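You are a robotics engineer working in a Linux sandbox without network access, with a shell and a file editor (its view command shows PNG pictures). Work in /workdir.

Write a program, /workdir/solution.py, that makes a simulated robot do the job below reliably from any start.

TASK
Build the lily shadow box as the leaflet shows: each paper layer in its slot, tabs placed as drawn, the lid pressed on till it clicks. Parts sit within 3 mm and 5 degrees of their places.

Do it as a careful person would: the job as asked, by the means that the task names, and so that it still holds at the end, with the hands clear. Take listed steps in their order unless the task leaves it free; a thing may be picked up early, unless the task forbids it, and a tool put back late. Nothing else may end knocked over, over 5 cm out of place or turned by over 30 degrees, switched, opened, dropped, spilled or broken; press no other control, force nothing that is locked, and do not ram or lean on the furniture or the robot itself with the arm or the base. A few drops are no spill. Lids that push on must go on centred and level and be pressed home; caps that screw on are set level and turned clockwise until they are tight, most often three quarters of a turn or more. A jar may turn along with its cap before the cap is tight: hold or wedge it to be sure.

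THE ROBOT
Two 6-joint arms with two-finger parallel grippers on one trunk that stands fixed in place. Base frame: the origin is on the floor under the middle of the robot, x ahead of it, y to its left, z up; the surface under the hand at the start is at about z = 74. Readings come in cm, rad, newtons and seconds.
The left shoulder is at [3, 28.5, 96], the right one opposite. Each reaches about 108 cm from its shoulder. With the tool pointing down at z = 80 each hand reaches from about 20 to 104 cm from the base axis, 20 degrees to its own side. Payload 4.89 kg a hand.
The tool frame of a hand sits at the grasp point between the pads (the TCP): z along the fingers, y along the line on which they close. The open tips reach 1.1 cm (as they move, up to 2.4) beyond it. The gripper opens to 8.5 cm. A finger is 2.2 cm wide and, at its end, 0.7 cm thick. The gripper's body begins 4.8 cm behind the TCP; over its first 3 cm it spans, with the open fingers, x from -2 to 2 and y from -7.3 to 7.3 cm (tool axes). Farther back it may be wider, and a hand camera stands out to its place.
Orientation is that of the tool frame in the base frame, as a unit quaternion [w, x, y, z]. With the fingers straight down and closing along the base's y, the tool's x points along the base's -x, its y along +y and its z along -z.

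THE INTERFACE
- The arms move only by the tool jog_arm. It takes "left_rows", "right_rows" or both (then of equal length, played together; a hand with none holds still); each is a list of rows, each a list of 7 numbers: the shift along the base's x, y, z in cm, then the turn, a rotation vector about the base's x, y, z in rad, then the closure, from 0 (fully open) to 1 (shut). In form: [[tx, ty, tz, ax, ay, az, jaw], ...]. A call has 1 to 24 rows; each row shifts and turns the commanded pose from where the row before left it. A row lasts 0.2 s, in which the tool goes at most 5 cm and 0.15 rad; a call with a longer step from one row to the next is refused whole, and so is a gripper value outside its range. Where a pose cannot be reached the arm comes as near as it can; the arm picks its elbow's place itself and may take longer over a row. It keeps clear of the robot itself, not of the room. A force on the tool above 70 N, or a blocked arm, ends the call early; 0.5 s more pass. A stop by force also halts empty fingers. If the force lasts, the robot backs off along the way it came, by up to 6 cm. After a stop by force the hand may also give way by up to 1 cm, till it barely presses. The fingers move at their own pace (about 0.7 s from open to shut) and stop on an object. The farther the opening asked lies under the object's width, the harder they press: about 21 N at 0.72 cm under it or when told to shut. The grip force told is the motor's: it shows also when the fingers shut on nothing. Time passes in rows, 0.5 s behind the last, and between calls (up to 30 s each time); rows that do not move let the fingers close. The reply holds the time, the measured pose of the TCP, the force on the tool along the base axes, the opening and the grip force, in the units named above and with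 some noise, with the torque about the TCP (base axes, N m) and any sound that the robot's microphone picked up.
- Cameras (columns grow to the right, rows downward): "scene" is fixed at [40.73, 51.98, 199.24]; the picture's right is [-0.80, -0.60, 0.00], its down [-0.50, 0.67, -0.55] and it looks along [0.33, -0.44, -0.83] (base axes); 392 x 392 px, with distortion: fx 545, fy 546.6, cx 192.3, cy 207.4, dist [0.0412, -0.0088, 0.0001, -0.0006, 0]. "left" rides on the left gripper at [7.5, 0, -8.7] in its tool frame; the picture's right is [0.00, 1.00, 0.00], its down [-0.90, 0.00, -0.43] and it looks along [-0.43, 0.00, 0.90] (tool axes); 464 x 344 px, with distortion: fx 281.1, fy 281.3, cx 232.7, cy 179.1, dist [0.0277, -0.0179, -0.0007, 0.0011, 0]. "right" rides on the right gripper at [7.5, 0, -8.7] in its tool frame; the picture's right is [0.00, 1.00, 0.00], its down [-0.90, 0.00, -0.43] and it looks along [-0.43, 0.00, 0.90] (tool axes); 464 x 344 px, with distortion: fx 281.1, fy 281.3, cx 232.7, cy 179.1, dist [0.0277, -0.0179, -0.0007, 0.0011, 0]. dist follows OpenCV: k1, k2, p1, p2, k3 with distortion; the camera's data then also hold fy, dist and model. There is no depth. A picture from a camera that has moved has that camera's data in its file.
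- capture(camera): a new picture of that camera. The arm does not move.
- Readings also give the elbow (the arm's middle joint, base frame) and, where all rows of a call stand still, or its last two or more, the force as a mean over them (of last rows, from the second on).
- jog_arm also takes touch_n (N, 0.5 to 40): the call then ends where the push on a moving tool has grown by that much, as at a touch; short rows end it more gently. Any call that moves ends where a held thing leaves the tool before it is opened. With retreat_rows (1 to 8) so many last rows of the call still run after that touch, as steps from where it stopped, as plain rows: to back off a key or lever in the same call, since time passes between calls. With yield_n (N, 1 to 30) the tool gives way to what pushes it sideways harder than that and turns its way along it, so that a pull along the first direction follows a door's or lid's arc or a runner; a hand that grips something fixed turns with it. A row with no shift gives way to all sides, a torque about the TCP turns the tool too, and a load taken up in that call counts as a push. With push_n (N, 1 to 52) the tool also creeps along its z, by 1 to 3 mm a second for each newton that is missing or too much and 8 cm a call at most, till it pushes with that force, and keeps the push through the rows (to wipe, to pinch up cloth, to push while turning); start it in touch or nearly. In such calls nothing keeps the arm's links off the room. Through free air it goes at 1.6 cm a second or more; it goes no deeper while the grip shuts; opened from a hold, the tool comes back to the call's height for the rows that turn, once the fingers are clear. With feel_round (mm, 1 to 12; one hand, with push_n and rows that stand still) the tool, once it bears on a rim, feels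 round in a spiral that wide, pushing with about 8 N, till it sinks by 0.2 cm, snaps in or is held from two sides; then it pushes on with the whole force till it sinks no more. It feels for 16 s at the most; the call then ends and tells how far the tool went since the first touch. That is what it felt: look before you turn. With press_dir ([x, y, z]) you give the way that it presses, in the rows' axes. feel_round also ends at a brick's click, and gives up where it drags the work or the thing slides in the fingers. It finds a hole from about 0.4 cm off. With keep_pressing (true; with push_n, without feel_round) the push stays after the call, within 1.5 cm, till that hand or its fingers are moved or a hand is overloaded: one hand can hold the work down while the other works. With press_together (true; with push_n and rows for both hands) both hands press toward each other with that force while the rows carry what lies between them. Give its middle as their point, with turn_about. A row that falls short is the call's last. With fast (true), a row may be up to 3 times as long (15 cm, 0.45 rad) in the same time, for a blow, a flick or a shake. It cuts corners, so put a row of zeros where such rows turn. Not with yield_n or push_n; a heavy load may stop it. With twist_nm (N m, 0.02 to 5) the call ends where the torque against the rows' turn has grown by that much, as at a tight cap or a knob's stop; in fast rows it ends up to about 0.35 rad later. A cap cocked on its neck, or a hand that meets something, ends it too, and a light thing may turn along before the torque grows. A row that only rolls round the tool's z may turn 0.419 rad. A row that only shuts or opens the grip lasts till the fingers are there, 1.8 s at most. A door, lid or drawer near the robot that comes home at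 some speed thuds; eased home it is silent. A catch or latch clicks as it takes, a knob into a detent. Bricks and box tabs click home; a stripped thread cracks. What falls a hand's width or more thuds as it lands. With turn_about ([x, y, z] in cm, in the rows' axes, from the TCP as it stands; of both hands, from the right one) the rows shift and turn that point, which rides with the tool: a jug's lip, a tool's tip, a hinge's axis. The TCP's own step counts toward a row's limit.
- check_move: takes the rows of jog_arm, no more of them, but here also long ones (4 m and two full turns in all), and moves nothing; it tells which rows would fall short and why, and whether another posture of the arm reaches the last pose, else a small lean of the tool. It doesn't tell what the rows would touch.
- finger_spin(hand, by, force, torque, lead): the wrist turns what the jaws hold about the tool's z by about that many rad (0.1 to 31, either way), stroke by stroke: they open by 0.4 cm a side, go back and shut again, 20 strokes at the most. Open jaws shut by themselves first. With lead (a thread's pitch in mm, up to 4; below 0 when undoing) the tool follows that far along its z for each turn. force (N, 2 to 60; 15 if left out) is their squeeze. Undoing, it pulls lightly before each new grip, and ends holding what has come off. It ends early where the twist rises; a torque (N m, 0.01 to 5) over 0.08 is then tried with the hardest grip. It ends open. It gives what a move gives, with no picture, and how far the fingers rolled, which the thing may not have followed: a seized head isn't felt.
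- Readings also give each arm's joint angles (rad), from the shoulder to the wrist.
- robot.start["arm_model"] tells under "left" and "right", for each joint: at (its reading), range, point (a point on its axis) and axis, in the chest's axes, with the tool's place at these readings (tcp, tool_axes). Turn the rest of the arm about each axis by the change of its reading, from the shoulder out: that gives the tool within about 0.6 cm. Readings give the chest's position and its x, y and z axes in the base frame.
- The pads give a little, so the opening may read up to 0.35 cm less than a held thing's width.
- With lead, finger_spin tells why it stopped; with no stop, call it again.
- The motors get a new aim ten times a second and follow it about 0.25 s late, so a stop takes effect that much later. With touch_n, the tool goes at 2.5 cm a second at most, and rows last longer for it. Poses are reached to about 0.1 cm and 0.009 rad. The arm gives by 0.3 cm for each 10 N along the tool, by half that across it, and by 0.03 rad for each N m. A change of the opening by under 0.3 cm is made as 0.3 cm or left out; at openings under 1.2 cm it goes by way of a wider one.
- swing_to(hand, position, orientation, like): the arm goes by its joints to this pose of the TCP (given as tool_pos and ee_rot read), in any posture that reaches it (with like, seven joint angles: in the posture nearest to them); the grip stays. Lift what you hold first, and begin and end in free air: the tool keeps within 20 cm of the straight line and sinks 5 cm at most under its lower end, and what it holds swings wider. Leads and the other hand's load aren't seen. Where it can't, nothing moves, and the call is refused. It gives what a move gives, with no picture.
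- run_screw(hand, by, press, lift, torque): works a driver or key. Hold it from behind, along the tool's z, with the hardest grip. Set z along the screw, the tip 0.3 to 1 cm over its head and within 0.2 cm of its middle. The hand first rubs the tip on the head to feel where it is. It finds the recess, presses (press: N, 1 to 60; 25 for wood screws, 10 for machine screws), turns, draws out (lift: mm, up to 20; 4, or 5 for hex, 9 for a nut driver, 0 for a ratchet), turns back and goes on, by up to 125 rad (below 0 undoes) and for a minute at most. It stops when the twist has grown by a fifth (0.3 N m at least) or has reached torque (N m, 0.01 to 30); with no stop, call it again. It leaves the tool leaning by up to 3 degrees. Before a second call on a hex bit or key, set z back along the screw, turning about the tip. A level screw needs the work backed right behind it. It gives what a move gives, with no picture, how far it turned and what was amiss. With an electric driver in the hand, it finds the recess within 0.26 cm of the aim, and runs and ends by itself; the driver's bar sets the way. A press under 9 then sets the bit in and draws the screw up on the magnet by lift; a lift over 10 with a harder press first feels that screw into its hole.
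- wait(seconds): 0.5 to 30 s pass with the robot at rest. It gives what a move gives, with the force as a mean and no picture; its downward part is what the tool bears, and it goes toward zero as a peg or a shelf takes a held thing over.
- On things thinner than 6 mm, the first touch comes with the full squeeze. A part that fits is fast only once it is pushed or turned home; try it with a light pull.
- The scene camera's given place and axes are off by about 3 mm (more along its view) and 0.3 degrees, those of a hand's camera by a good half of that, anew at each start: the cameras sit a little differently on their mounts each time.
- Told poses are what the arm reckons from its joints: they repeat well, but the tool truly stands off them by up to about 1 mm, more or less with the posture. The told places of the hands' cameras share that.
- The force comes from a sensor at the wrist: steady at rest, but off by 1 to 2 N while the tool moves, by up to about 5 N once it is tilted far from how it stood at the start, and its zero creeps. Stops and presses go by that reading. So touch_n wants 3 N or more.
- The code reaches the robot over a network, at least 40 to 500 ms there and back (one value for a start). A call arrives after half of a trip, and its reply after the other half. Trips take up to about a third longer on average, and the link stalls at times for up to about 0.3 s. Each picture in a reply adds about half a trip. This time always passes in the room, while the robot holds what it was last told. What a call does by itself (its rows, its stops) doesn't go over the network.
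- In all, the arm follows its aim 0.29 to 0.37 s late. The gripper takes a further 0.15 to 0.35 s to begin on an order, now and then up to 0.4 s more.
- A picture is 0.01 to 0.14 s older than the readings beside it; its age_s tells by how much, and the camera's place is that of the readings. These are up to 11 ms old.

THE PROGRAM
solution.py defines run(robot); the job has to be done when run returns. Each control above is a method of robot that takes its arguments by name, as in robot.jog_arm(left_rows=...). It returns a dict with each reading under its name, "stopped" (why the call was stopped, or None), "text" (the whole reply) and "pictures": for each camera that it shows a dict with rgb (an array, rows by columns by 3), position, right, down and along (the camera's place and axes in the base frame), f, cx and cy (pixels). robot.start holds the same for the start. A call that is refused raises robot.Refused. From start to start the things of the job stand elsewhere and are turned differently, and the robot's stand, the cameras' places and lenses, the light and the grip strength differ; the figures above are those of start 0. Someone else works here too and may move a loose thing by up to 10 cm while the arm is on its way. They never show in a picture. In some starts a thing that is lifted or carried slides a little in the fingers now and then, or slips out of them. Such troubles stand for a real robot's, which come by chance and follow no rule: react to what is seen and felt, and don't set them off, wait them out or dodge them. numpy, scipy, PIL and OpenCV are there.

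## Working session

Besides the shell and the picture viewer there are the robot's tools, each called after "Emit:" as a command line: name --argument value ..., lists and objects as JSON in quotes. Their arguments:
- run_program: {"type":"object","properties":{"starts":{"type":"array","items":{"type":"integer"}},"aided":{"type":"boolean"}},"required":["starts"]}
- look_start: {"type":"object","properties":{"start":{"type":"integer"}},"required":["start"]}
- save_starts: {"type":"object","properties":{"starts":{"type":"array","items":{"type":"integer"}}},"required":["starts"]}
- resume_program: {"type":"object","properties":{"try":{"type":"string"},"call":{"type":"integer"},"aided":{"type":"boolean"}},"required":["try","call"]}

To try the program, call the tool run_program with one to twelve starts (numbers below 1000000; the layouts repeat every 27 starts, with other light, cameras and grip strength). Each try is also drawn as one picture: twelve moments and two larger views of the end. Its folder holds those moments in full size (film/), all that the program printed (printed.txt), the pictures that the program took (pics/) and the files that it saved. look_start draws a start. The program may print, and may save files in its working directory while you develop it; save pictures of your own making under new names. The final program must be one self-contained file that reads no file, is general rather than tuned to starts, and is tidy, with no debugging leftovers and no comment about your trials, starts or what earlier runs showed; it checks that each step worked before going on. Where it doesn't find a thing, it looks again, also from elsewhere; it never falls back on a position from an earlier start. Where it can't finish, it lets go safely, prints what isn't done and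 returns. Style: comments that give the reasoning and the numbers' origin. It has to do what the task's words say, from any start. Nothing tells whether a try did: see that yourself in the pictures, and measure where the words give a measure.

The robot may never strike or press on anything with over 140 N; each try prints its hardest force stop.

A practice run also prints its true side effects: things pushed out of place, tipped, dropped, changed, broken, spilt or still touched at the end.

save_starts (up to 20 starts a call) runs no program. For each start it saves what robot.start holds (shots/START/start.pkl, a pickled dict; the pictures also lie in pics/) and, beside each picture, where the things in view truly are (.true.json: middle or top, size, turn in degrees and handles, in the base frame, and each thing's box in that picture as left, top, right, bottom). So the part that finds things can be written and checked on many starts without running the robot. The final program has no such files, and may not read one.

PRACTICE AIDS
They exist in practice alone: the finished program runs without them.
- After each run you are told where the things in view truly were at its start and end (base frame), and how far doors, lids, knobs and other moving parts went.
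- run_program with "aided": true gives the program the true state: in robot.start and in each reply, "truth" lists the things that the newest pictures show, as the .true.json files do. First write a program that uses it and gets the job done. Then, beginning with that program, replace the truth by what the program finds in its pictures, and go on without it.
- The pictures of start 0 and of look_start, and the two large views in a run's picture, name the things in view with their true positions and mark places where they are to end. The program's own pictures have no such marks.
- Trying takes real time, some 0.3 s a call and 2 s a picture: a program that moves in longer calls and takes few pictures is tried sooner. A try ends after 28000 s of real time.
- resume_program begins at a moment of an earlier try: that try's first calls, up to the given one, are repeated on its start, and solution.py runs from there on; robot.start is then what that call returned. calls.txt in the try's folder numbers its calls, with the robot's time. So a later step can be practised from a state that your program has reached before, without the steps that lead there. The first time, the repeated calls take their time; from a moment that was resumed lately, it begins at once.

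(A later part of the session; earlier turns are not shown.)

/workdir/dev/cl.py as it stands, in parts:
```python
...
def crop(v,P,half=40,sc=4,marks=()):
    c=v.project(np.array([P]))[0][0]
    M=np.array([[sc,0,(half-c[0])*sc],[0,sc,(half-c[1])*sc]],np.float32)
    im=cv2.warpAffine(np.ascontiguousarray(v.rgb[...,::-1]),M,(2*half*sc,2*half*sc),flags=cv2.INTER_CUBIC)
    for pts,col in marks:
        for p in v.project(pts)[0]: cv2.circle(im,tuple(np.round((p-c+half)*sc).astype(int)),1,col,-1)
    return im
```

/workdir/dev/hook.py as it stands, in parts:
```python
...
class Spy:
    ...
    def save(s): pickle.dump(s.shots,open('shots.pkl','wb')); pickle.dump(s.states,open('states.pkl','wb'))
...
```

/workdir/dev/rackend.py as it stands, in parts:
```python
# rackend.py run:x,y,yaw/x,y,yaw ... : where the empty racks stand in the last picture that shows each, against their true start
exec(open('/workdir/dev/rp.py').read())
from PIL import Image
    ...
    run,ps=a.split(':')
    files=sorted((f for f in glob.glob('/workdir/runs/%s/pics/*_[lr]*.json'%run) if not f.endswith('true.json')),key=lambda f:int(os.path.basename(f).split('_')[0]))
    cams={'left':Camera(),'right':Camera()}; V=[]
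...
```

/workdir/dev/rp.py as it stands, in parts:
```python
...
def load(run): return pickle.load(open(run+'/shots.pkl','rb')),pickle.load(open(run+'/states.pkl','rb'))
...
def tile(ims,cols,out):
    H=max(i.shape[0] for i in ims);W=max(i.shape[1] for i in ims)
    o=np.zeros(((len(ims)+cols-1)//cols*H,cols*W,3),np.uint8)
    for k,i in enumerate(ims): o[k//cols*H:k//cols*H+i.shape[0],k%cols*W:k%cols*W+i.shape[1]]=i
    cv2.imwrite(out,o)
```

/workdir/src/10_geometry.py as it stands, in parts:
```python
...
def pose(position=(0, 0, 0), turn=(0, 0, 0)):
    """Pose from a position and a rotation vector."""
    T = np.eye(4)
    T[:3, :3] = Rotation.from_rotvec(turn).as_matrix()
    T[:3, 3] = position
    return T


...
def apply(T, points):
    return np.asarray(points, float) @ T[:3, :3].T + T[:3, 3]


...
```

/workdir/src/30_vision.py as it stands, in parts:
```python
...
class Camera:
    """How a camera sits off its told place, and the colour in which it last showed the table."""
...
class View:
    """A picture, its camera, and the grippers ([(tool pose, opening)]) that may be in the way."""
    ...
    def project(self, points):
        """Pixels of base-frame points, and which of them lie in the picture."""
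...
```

Emit:
run_program --starts '[969606,925123,603449,829167,206037,240848,433923,42943,795219,460178,169607,912661]'

```text
start 969606: the program ran to its end; ended at 825 s after 410 calls; force stops 0; side effects: none; picture: runs/045_start969606/film.png
truly, at the start (base frame, cm): shadow box middle [87.4, 5.0, 80.4], turned 162.0 degrees; black paper layer middle [75.9, -16.4, 81.6], turned -122.0 degrees; green paper layer middle [92.7, 25.1, 81.6], turned -96.0 degrees; yellow paper layer middle [86.1, -22.7, 81.6], turned -122.0 degrees; red paper layer middle [81.2, 26.4, 81.6], turned -96.0 degrees; pink paper layer middle [81.0, -19.6, 81.6], turned -122.0 degrees; teal paper layer middle [98.7, 24.4, 81.6], turned -96.0 degrees; blue paper layer middle [87.2, 25.7, 81.6], turned -96.0 degrees; cream paper layer middle [70.8, -13.3, 81.6], turned -122.0 degrees; shadow box lid middle [66.7, 15.3, 76.9], turned -75.0 degrees; slotted rack middle [90.0, 25.4, 75.1], turned -96.0 degrees
truly, at the end (base frame, cm): shadow box middle [71.7, 6.1, 80.4], turned 90.0 degrees; shadow box lid middle [71.7, 6.1, 88.9], turned 90.0 degrees

start 925123: the program ran to its end; ended at 1090 s after 477 calls; force stops 0; side effects: none; picture: runs/045_start925123/film.png
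truly, at the start (base frame, cm): shadow box middle [89.2, 6.6, 80.4], turned 57.0 degrees; black paper layer middle [82.6, -16.6, 81.6], turned -104.0 degrees; green paper layer middle [91.1, 39.6, 81.6], turned -72.0 degrees; yellow paper layer middle [94.3, -19.4, 81.6], turned -104.0 degrees; red paper layer middle [80.1, 35.9, 81.6], turned -72.0 degrees; pink paper layer middle [88.4, -18.0, 81.6], turned -104.0 degrees; teal paper layer middle [96.7, 41.5, 81.6], turned -72.0 degrees; blue paper layer middle [85.8, 37.8, 81.6], turned -72.0 degrees; cream paper layer middle [76.8, -15.2, 81.6], turned -104.0 degrees; shadow box lid middle [69.7, 7.1, 76.9], turned -53.0 degrees
truly, at the end (base frame, cm): shadow box middle [72.7, 4.1, 80.4], turned 90.0 degrees; shadow box lid middle [72.7, 4.1, 88.9], turned -90.0 degrees

start 603449: the program ran to its end; ended at 721 s after 384 calls; force stops 0; side effects: none; picture: runs/045_start603449/film.png
truly, at the start (base frame, cm): shadow box middle [92.3, 5.3, 80.4], turned -30.0 degrees; black paper layer middle [74.0, -18.4, 81.6], turned -113.0 degrees; green paper layer middle [77.4, 24.0, 81.6], turned -93.0 degrees; yellow paper layer middle [85.0, -23.1, 81.6], turned -113.0 degrees; red paper layer middle [65.9, 24.6, 81.6], turned -93.0 degrees; pink paper layer middle [79.5, -20.8, 81.6], turned -113.0 degrees; teal paper layer middle [83.4, 23.6, 81.6], turned -93.0 degrees; blue paper layer middle [71.9, 24.3, 81.6], turned -93.0 degrees; cream paper layer middle [68.4, -16.1, 81.6], turned -113.0 degrees; shadow box lid middle [72.4, 6.8, 76.9], turned -170.0 degrees; slotted rack middle [74.7, 24.1, 75.1], turned -93.0 degrees; slotted rack middle [76.5, -19.5, 75.1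], turned -113.0 degrees
truly, at the end (base frame, cm): shadow box middle [72.9, 4.0, 80.4], turned 90.0 degrees; shadow box lid middle [72.9, 4.0, 88.9], turned 90.0 degrees

start 829167: the program ran to its end; ended at 987 s after 468 calls; force stops 0; side effects: none; picture: runs/045_start829167/film.png
truly, at the start (base frame, cm): shadow box middle [87.8, 11.4, 80.4], turned 51.0 degrees; black paper layer middle [87.0, -16.9, 81.6], turned -90.0 degrees; green paper layer middle [90.4, 32.4, 81.6], turned -90.0 degrees; yellow paper layer middle [99.0, -17.0, 81.6], turned -90.0 degrees; red paper layer middle [78.8, 32.4, 81.6], turned -90.0 degrees; pink paper layer middle [93.0, -16.9, 81.6], turned -90.0 degrees; teal paper layer middle [96.4, 32.4, 81.6], turned -90.0 degrees; blue paper layer middle [84.8, 32.4, 81.6], turned -90.0 degrees; cream paper layer middle [81.0, -16.8, 81.6], turned -90.0 degrees; shadow box lid middle [70.0, -4.7, 76.9], turned -86.0 degrees
truly, at the end (base frame, cm): shadow box middle [72.3, 4.1, 80.4], turned 90.0 degrees; shadow box lid middle [72.3, 4.1, 88.9], turned -90.0 degrees

start 206037: the program ran to its end; ended at 690 s after 367 calls; force stops 0; side effects: none; picture: runs/045_start206037/film.png
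truly, at the start (base frame, cm): shadow box middle [85.3, -9.5, 80.4], turned -177.0 degrees; black paper layer middle [79.2, -37.0, 81.6], turned -106.0 degrees; green paper layer middle [76.6, 7.6, 81.6], turned -85.0 degrees; yellow paper layer middle [90.7, -40.4, 81.6], turned -106.0 degrees; red paper layer middle [65.0, 6.5, 81.6], turned -85.0 degrees; pink paper layer middle [84.9, -38.7, 81.6], turned -106.0 degrees; teal paper layer middle [82.5, 8.1, 81.6], turned -85.0 degrees; blue paper layer middle [71.0, 7.1, 81.6], turned -85.0 degrees; cream paper layer middle [73.4, -35.3, 81.6], turned -106.0 degrees; shadow box lid middle [68.2, -13.0, 76.9], turned -69.0 degrees; slotted rack middle [73.8, 7.3, 75.1], turned -85.0 degrees; slotted rack middle [81.8, -37.7, 75.1], turned -106.0 degrees
truly, at the end (base frame, cm): shadow box middle [66.9, -12.0, 80.4], turned -90.0 degrees; black paper layer middle [63.7, -12.0, 81.8], turned -90.0 degrees; green paper layer middle [64.7, -12.1, 81.8], turned -90.0 degrees; yellow paper layer middle [65.5, -12.0, 81.8], turned -90.0 degrees; red paper layer middle [66.4, -12.0, 81.8], turned -90.0 degrees; pink paper layer middle [67.3, -12.0, 81.8], turned -90.0 degrees; teal paper layer middle [68.2, -12.0, 81.8], turned -90.0 degrees; blue paper layer middle [69.1, -12.0, 81.8], turned -90.0 degrees; shadow box lid middle [66.9, -12.0, 88.9], turned 90.0 degrees

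start 240848: the program ran to its end; ended at 650 s after 354 calls; force stops 0; side effects: none; picture: runs/045_start240848/film.png
truly, at the start (base frame, cm): shadow box middle [85.1, 15.0, 80.4], turned -129.0 degrees; black paper layer middle [76.6, -19.6, 81.6], turned -101.0 degrees; green paper layer middle [83.8, 37.1, 81.6], turned -100.0 degrees; yellow paper layer middle [88.4, -21.8, 81.6], turned -101.0 degrees; red paper layer middle [72.4, 39.0, 81.6], turned -100.0 degrees; pink paper layer middle [82.5, -20.7, 81.6], turned -101.0 degrees; teal paper layer middle [89.7, 36.1, 81.6], turned -100.0 degrees; blue paper layer middle [78.3, 38.0, 81.6], turned -100.0 degrees; cream paper layer middle [70.7, -18.5, 81.6], turned -101.0 degrees; shadow box lid middle [67.1, 16.6, 76.9], turned -108.0 degrees; slotted rack middle [79.3, -20.1, 75.1], turned -101.0 degrees; slotted rack middle [81.1, 37.5, 75.1], turned -100.0 degrees
truly, at the end (base frame, cm): shadow box middle [72.3, 2.1, 80.4], turned -90.0 degrees; black paper layer middle [69.2, 2.1, 81.8], turned -91.0 degrees; shadow box lid middle [72.3, 2.1, 88.9], turned 90.0 degrees

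start 433923: the program ran to its end; ended at 793 s after 414 calls; force stops 0; side effects: none; picture: runs/045_start433923/film.png
truly, at the start (base frame, cm): shadow box middle [77.3, -3.2, 80.4], turned 84.0 degrees; black paper layer middle [71.1, -37.8, 81.6], turned -101.0 degrees; green paper layer middle [84.7, 17.9, 81.6], turned -109.0 degrees; yellow paper layer middle [82.8, -40.0, 81.6], turned -101.0 degrees; red paper layer middle [73.8, 21.6, 81.6], turned -109.0 degrees; pink paper layer middle [76.9, -38.9, 81.6], turned -101.0 degrees; teal paper layer middle [90.4, 15.9, 81.6], turned -109.0 degrees; blue paper layer middle [79.5, 19.7, 81.6], turned -109.0 degrees; cream paper layer middle [65.2, -36.6, 81.6], turned -101.0 degrees; shadow box lid middle [69.6, -18.9, 76.9], turned -6.0 degrees; slotted rack middle [73.8, -38.3, 75.1], turned -101.0 degrees
truly, at the end (base frame, cm): shadow box middle [72.8, 0.1, 80.4], turned 90.0 degrees; shadow box lid middle [72.8, 0.1, 88.9], turned -90.0 degrees; slotted rack middle [73.8, -38.3, 75.1], turned -101.0 degrees

start 42943: the program ran to its end; ended at 1005 s after 473 calls; force stops 0; side effects: none; picture: runs/045_start42943/film.png
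truly, at the start (base frame, cm): shadow box middle [92.6, 5.3, 80.4], turned 60.0 degrees; black paper layer middle [79.0, -30.0, 81.6], turned -101.0 degrees; green paper layer middle [77.1, 27.4, 81.6], turned -122.0 degrees; yellow paper layer middle [90.8, -32.2, 81.6], turned -101.0 degrees; red paper layer middle [67.3, 33.6, 81.6], turned -122.0 degrees; pink paper layer middle [84.9, -31.1, 81.6], turned -101.0 degrees; teal paper layer middle [82.2, 24.2, 81.6], turned -122.0 degrees; blue paper layer middle [72.4, 30.4, 81.6], turned -122.0 degrees; cream paper layer middle [73.1, -28.9, 81.6], turned -101.0 degrees; shadow box lid middle [73.7, 2.8, 76.9], turned -102.0 degrees; slotted rack middle [74.8, 28.9, 75.1], turned -122.0 degrees
truly, at the end (base frame, cm): shadow box middle [73.5, 2.4, 80.4], turned 90.0 degrees; shadow box lid middle [73.5, 2.4, 88.9], turned -90.0 degrees

start 795219: the program ran to its end; ended at 670 s after 364 calls; force stops 0; side effects: none; picture: runs/045_start795219/film.png
truly, at the start (base frame, cm): shadow box middle [91.7, -2.4, 80.4], turned 156.0 degrees; black paper layer middle [73.9, -23.6, 81.6], turned -99.0 degrees; green paper layer middle [76.2, 17.3, 81.6], turned -77.0 degrees; yellow paper layer middle [85.7, -25.4, 81.6], turned -99.0 degrees; red paper layer middle [65.0, 14.7, 81.6], turned -77.0 degrees; pink paper layer middle [79.8, -24.5, 81.6], turned -99.0 degrees; teal paper layer middle [82.1, 18.6, 81.6], turned -77.0 degrees; blue paper layer middle [70.8, 16.0, 81.6], turned -77.0 degrees; cream paper layer middle [67.9, -22.7, 81.6], turned -99.0 degrees; shadow box lid middle [69.5, -1.1, 76.9], turned -175.0 degrees; slotted rack middle [76.6, -24.0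, 75.1], turned -99.0 degrees; slotted rack middle [73.5, 16.7, 75.1], turned -77.0 degrees
truly, at the end (base frame, cm): shadow box middle [69.2, -3.9, 80.4], turned 90.0 degrees; shadow box lid middle [69.2, -3.9, 88.9], turned -90.0 degrees

start 460178: the program ran to its end; ended at 825 s after 406 calls; force stops 0; side effects: none; picture: runs/045_start460178/film.png
truly, at the start (base frame, cm): shadow box middle [88.9, 4.0, 80.4], turned 87.0 degrees; black paper layer middle [87.3, -18.8, 81.6], turned -94.0 degrees; green paper layer middle [80.2, 29.1, 81.6], turned -88.0 degrees; yellow paper layer middle [99.3, -19.7, 81.6], turned -94.0 degrees; red paper layer middle [68.7, 28.7, 81.6], turned -88.0 degrees; pink paper layer middle [93.3, -19.2, 81.6], turned -94.0 degrees; teal paper layer middle [86.2, 29.3, 81.6], turned -88.0 degrees; blue paper layer middle [74.7, 28.9, 81.6], turned -88.0 degrees; cream paper layer middle [81.3, -18.3, 81.6], turned -94.0 degrees; shadow box lid middle [72.1, -0.2, 76.9], turned 136.0 degrees; slotted rack middle [77.4, 29.0, 75.1], turned -88.0 degrees
truly, at the end (base frame, cm): shadow box middle [73.2, 2.1, 80.4], turned 90.0 degrees; shadow box lid middle [73.2, 2.1, 88.9], turned -90.0 degrees

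start 169607: the program ran to its end; ended at 839 s after 432 calls; force stops 0; side effects: none; picture: runs/045_start169607/film.png
truly, at the start (base frame, cm): shadow box middle [90.6, -6.2, 80.4], turned 151.0 degrees; black paper layer middle [83.0, -31.4, 81.6], turned -70.0 degrees; green paper layer middle [88.0, 22.2, 81.6], turned -84.0 degrees; yellow paper layer middle [94.3, -27.4, 81.6], turned -70.0 degrees; red paper layer middle [76.5, 21.0, 81.6], turned -84.0 degrees; pink paper layer middle [88.7, -29.4, 81.6], turned -70.0 degrees; teal paper layer middle [93.9, 22.9, 81.6], turned -84.0 degrees; blue paper layer middle [82.4, 21.6, 81.6], turned -84.0 degrees; cream paper layer middle [77.4, -33.5, 81.6], turned -70.0 degrees; shadow box lid middle [69.2, -8.4, 76.9], turned 179.0 degrees; slotted rack middle [85.2, 21.9, 75.1], turned -84.0 degrees
truly, at the end (base frame, cm): shadow box middle [72.3, 0.2, 80.4], turned 90.0 degrees; shadow box lid middle [72.3, 0.2, 88.9], turned -90.0 degrees

start 912661: the program ran to its end; ended at 1025 s after 531 calls; force stops 0; side effects: none; picture: runs/045_start912661/film.png
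truly, at the start (base frame, cm): shadow box middle [88.2, -5.6, 80.4], turned 113.0 degrees; black paper layer middle [80.5, -28.0, 81.6], turned -73.0 degrees; green paper layer middle [89.6, 26.6, 81.6], turned -116.0 degrees; yellow paper layer middle [92.0, -24.5, 81.6], turned -73.0 degrees; red paper layer middle [79.3, 31.7, 81.6], turned -116.0 degrees; pink paper layer middle [86.2, -26.2, 81.6], turned -73.0 degrees; teal paper layer middle [95.0, 24.0, 81.6], turned -116.0 degrees; blue paper layer middle [84.6, 29.1, 81.6], turned -116.0 degrees; cream paper layer middle [74.8, -29.8, 81.6], turned -73.0 degrees; shadow box lid middle [69.8, 1.0, 76.9], turned -147.0 degrees; slotted rack middle [87.1, 27.9, 75.1], turned -116.0 degrees
truly, at the end (base frame, cm): shadow box middle [73.7, 2.2, 80.4], turned 90.0 degrees; shadow box lid middle [73.7, 2.2, 88.9], turned 90.0 degrees
```

```bash
cd /workdir && for r in runs/045_*; do echo $r rec $(( $(grep -c wait $r/calls.txt) - 1 )) "printed: $(cat $r/printed.txt | head -c 200)"; done
(OMP_NUM_THREADS=1 python dev/check.py view/h.png 045_start969606:71.7,6.1,90 045_start925123:72.7,4.1,90 045_start603449:72.9,4.0,90 045_start829167:72.3,4.1,90 045_start206037:66.9,-12.0,-90 045_start240848:72.3,2.1,-90 045_start433923:72.8,0.1,90 045_start42943:73.5,2.4,90 045_start795219:69.2,-3.9,90 045_start460178:73.2,2.1,90 045_start169607:72.3,0.2,90 045_start912661:73.7,2.2,90 > /tmp/chk.txt 2>&1 &
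OMP_NUM_THREADS=1 python dev/rackend.py 045_start969606:90,25.4,-96/78.3,-17.9,-122 045_start925123:88.4,38.7,-72/85.3,-17.2,-104 045_start603449:74.7,24.1,-93/76.5,-19.5,-113 045_start829167:87.6,32.4,-90/89.8,-16.9,-90 045_start206037:73.8,7.3,-85/81.8,-37.7,-106 045_start240848:81.1,37.5,-100/79.3,-20.1,-101 045_start433923:82.1,18.8,-109 045_start42943:74.8,28.9,-122/81.7,-30.5,-101 045_start795219:73.5,16.7,-77/76.6,-24.0,-99 045_start460178:77.4,29.0,-88/90.1,-19.0,-94 045_start169607:85.2,21.9,-84/85.6,-30.5,-70 045_start912661:87.1,27.9,-116/83.2,-27.2,-73; wait); cat /tmp/chk.txt
python - <<'E'
from PIL import Image, ImageDraw
import glob,os
runs="969606 925123 603449 829167 206037 240848 433923 42943 795219 460178 169607 912661".split()
W=250
S=Image.new('RGB',(W*6,W*4))
for i,r in enumerate(runs):
    f=sorted(glob.glob(f'/workdir/runs/045_start{r}/film/*.png'))
    for j,p in enumerate((f[0],f[-1])):
        im=Image.open(p).convert('RGB'); w,h=im.size; im=im.crop(((w-h)//2,0,(w+h)//2,h)).resize((W,W)); ImageDraw.Draw(im).text((2,2),r,fill=(255,0,0))
        S.paste(im,(((i%3)*2+j)*W,(i//3)*W))
S.save('/workdir/view/i.png')
E
```

```text
runs/045_start169607 rec 0 printed: 
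runs/045_start206037 rec 0 printed: 
runs/045_start240848 rec 0 printed: 
runs/045_start42943 rec 1 printed: 
runs/045_start433923 rec 1 printed: 
runs/045_start460178 rec 0 printed: 
runs/045_start603449 rec 0 printed: 
runs/045_start795219 rec 0 printed: 
runs/045_start829167 rec 0 printed: 
runs/045_start912661 rec 2 printed: 
runs/045_start925123 rec 1 printed: 
runs/045_start969606 rec 0 printed: 
045_start969606 456_left sup 0.80 w 1336 off 0.5 cm 0.9 deg
045_start969606 439_right sup 0.67 w 575 off 4.8 cm 0.7 deg
045_start925123 527_left sup 0.79 w 1323 off 0.2 cm 0.3 deg
045_start925123 508_right sup 0.84 w 1483 off 0.2 cm 0.4 deg
045_start603449 397_left sup 0.71 w 583 off 0.3 cm 0.2 deg
045_start603449 427_right sup 0.98 w 893 off 0.2 cm 0.2 deg
045_start829167 517_left sup 0.82 w 1441 off 0.3 cm 0.1 deg
045_start829167 500_right sup 0.75 w 1198 off 0.4 cm 0.5 deg
045_start206037 407_left sup 0.92 w 1030 off 0.2 cm 0.1 deg
045_start206037 81.8,-37.7,-106 not in the last pictures
045_start240848 366_left sup 0.68 w 592 off 0.1 cm 0.2 deg
045_start240848 396_right sup 0.72 w 578 off 0.8 cm 0.4 deg
045_start433923 459_left sup 0.80 w 1355 off 0.2 cm 0.4 deg
045_start42943 74.8,28.9,-122 not in the last pictures
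045_start42943 81.7,-30.5,-101 not in the last pictures
045_start795219 405_left sup 0.95 w 998 off 0.2 cm 0.0 deg
045_start795219 369_right sup 0.95 w 514 off 0.2 cm 0.2 deg
045_start460178 434_left sup 0.92 w 527 off 0.3 cm 0.2 deg
045_start460178 452_right sup 0.92 w 1763 off 0.3 cm 0.3 deg
045_start169607 477_left sup 0.83 w 1440 off 0.2 cm 0.1 deg
045_start169607 460_right sup 0.77 w 1257 off 0.3 cm 0.4 deg
045_start912661 581_left sup 0.82 w 1123 off 0.4 cm 0.8 deg
045_start912661 83.2,-27.2,-73 not in the last pictures
045_start969606 400_right [0.3 0.9 0.9 0.7 1.  0.9 0.9 1. ] 0.99
045_start925123 453_right [1.  1.  0.9 1.  1.  0.9 0.9 1.1] 0.95
045_start603449 391_right [0.4 0.9 1.  1.  1.  1.  0.9 0.9] 0.99
045_start829167 409_right [0.2 0.9 1.  1.  1.  1.  0.9 0.9] 0.99
045_start206037 368_right [0.8 0.9 0.9 0.8 1.  0.9 0.8 0.8] 0.94
045_start240848 359_right [0.6 1.  0.9 1.  0.9 1.  0.9 1. ] 0.96
045_start433923 387_right [0.2 0.9 1.  0.6 1.  1.  0.9 1. ] 0.76
045_start42943 475_right [0.5 0.9 0.8 0.9 1.  0.7 0.8 0.7] 1.00
045_start795219 369_right [0.9 0.9 0.9 0.2 1.  0.7 0.8 0.9] 0.97
045_start460178 395_right [0.9 0.9 0.9 1.  1.  1.  0.9 0.9] 1.00
045_start169607 404_right [0.6 0.9 0.9 1.  1.  1.  0.8 0.9] 0.98
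045_start912661 430_right [0.6 0.9 0.9 1.  1.  1.  0.8 0.7] 0.95
```

View /workdir/view/h.png

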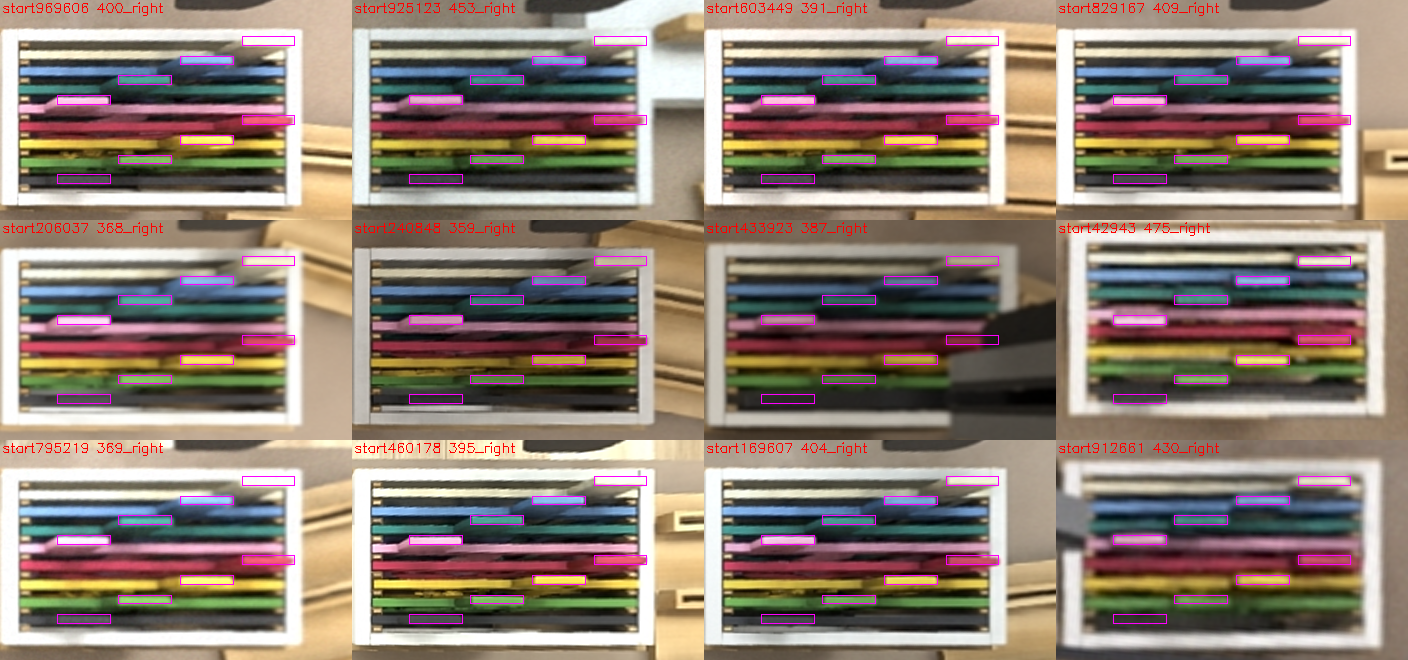

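View /workdir/view/i.png

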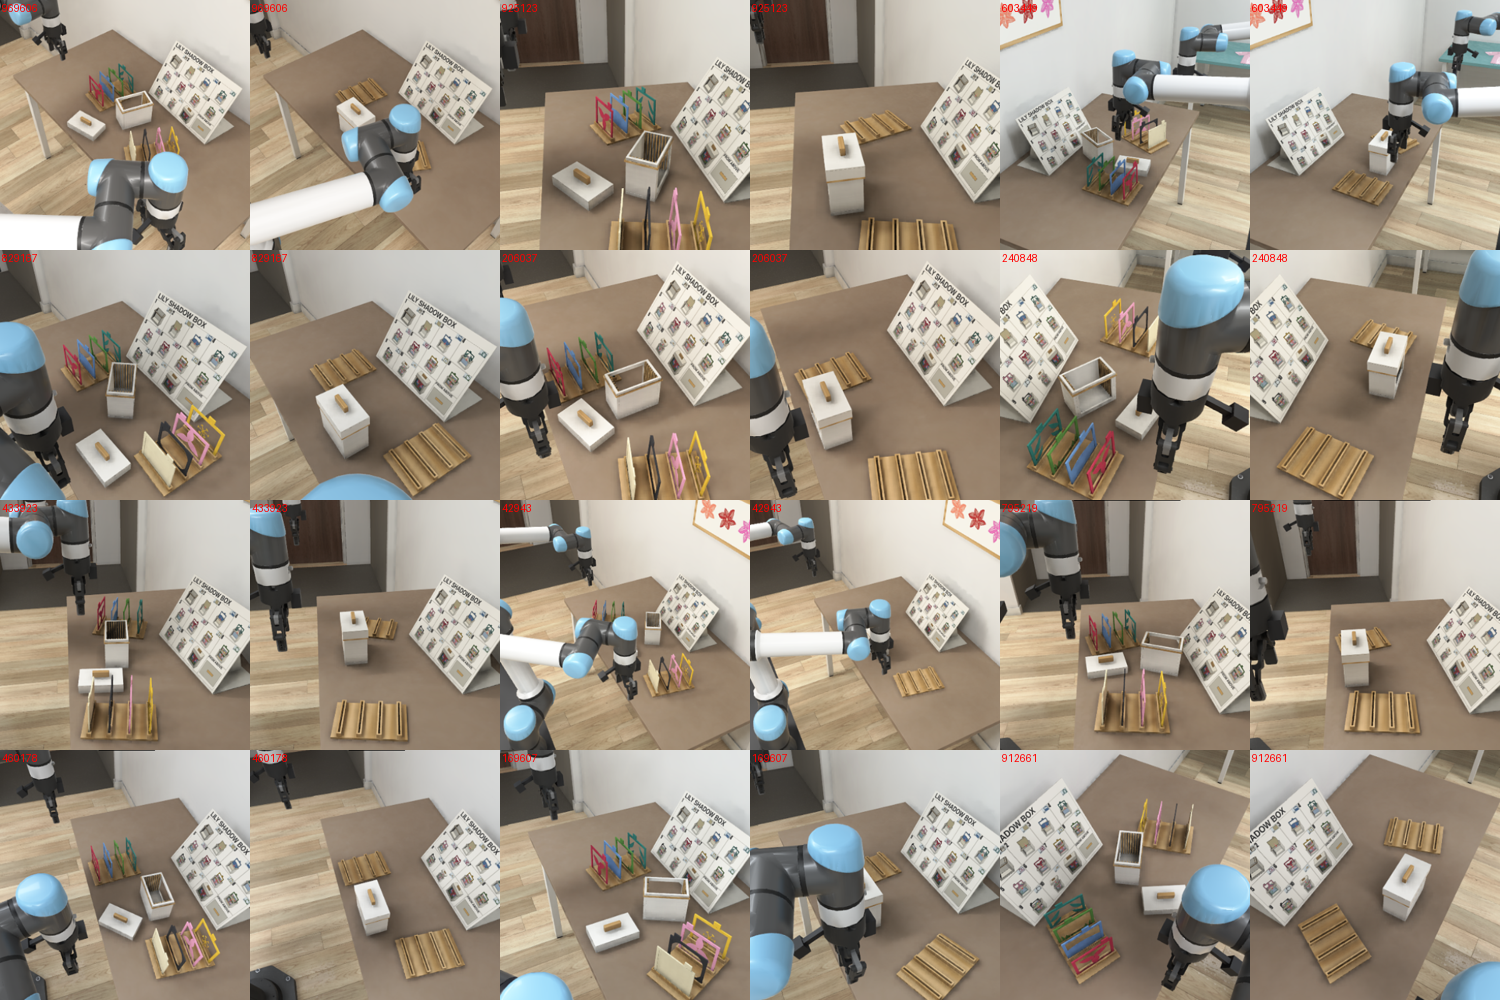

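```bash
cd /workdir && cat > /tmp/rk.py <<'E'
exec(open('/workdir/dev/rp.py').read())
from PIL import Image
run='045_start969606'
files=sorted((f for f in glob.glob('/workdir/runs/%s/pics/*_[lr]*.json'%run) if not f.endswith('true.json')),key=lambda f:int(os.path.basename(f).split('_')[0]))
T0=pose((78.3,-17.9,74),np.radians(-122)*Z); cams={'left':Camera(),'right':Camera()}; ims=[]; V=[]
for f in files:
    d=json.load(open(f)); d['rgb']=np.array(Image.open(f[:-4]+'png').convert('RGB'))
    v=View(d,cams[f.split('_')[-1][:-5]],[]); V.append((os.path.basename(f)[:-5],v,d['rgb']))
R=[x for x in V if 'right' in x[0]]
print([x[0] for x in R[-14:]])
for name,v,rgb in [R[1]]+R[-11:]:
    im=np.ascontiguousarray(rgb[...,::-1]); 
    P=apply(T0,[(sx*7.5,sy*11.5,0.8) for sx,sy in ((1,1),(1,-1),(-1,-1),(-1,1))]); P=np.concatenate([np.linspace(P[i],P[(i+1)%4],30) for i in range(4)])
    uv,ok=v.project(P)
    for p in uv[ok]: cv2.circle(im,tuple(np.round(p).astype(int)),1,(255,0,255),-1)
    cv2.putText(im,name,(2,12),0,0.45,(0,0,255),1); ims.append(cv2.resize(im,None,fx=.8,fy=.8))
tile(ims,4,'/workdir/view/j.png')
E
python /tmp/rk.py
```

```text
['344_right', '348_right', '355_right', '364_right', '372_right', '381_right', '385_right', '390_right', '400_right', '418_right', '422_right', '425_right', '428_right', '439_right']
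```

View /workdir/view/j.png

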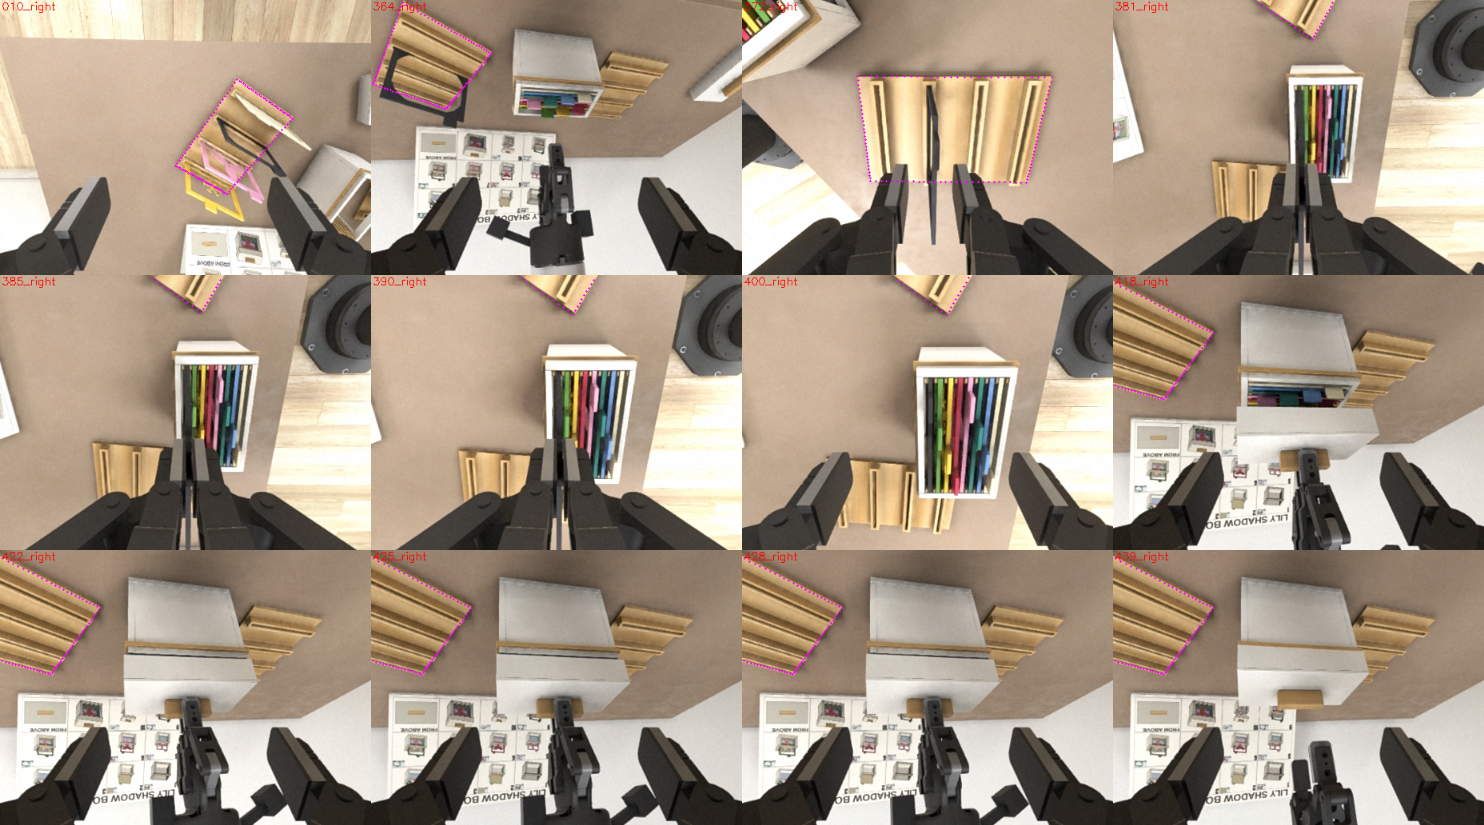

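```bash
cd /workdir && python - <<'E'
from PIL import Image, ImageDraw
import glob,os,re
rows=[]
for s in (925123,433923,42943,912661):
    d=f'/workdir/runs/045_start{s}'
    calls=[l.split() for l in open(d+'/calls.txt') if l[0].isdigit()]
    waits=[i for i,c in enumerate(calls) if c[-1]=='wait'][:-1]
    caps=[i for i,c in enumerate(calls) if c[-1]=='capture']
    pics=sorted((p for p in glob.glob(d+'/pics/*.png') if not os.path.basename(p).startswith('000')),key=lambda p:int(os.path.basename(p).split('_')[0]))
    for w in waits:
        k=next(j for j,c in enumerate(caps) if c>w)
        rows.append((s,calls[w][0],[pics[j] for j in (k-1,k+4,k+5,k+7)]))
W,H=300,222
S=Image.new('RGB',(W*4,H*len(rows)))
for i,(s,w,ps) in enumerate(rows):
    for j,p in enumerate(ps):
        im=Image.open(p).convert('RGB').resize((W,H)); ImageDraw.Draw(im).text((2,2),f'{s} wait {w} {os.path.basename(p)}',fill=(255,0,0)); S.paste(im,(j*W,i*H))
S.save('/workdir/view/k.png')
E
cmp solution.py runs/045_start912661/solution.py && cmp solution.py old/final_e.py && echo "final file = tested file"
grep -n -i -E "open\(|truth|pickle|imwrite|print\(|start [0-9]|trial|earlier run|TODO|debug" solution.py; python -m pyflakes solution.py 2>&1 | head -3
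```

```text
final file = tested file
2111:        print(f"Not done: {trouble}. Not in place: {', '.join(left) or 'no part'}.")
python3.13: No module named pyflakes
```

View /workdir/view/k.png

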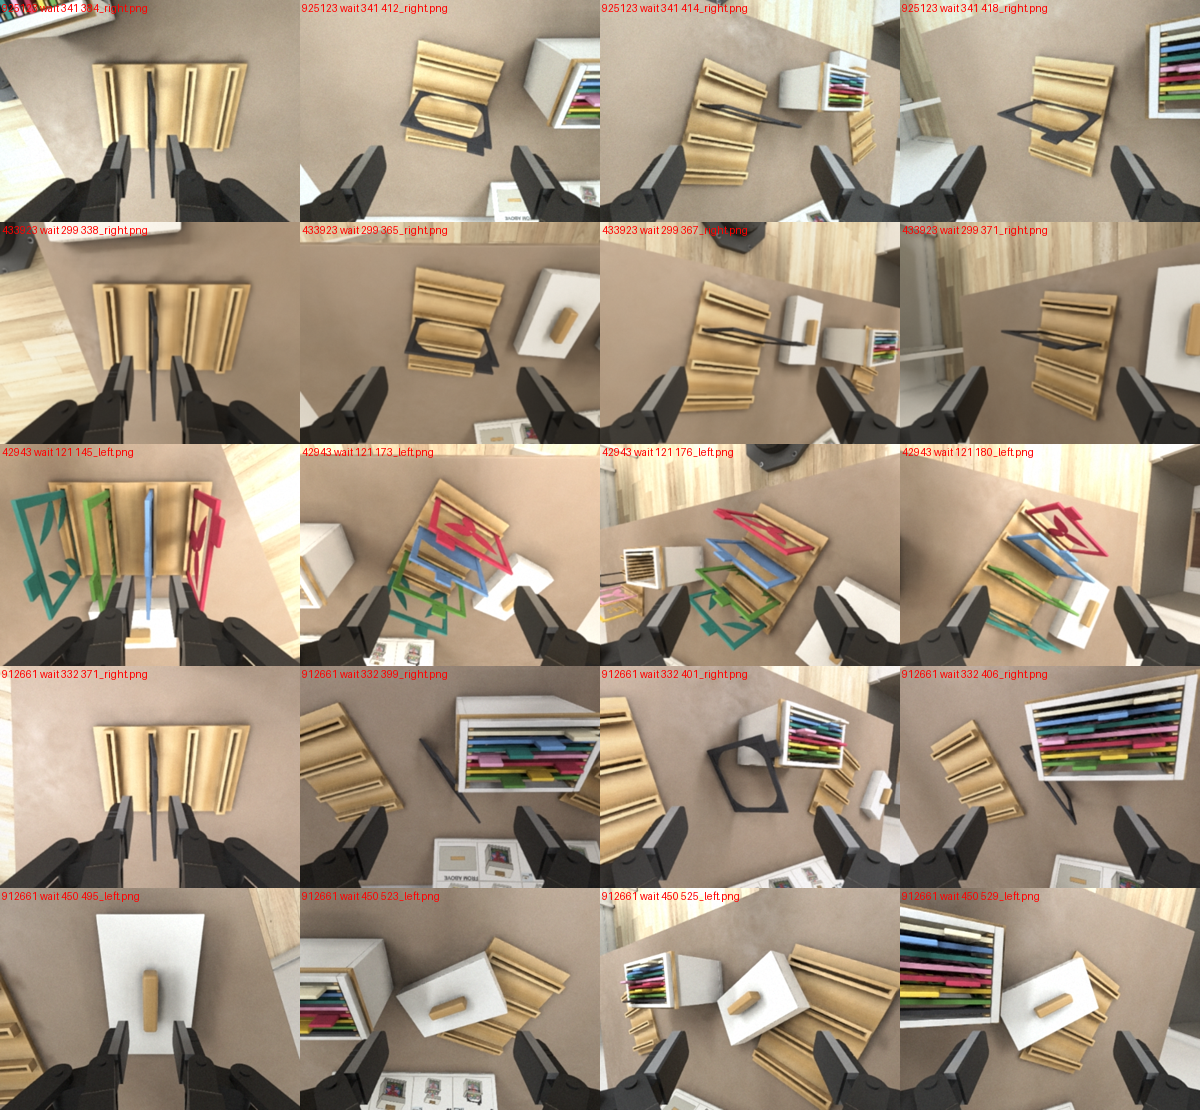

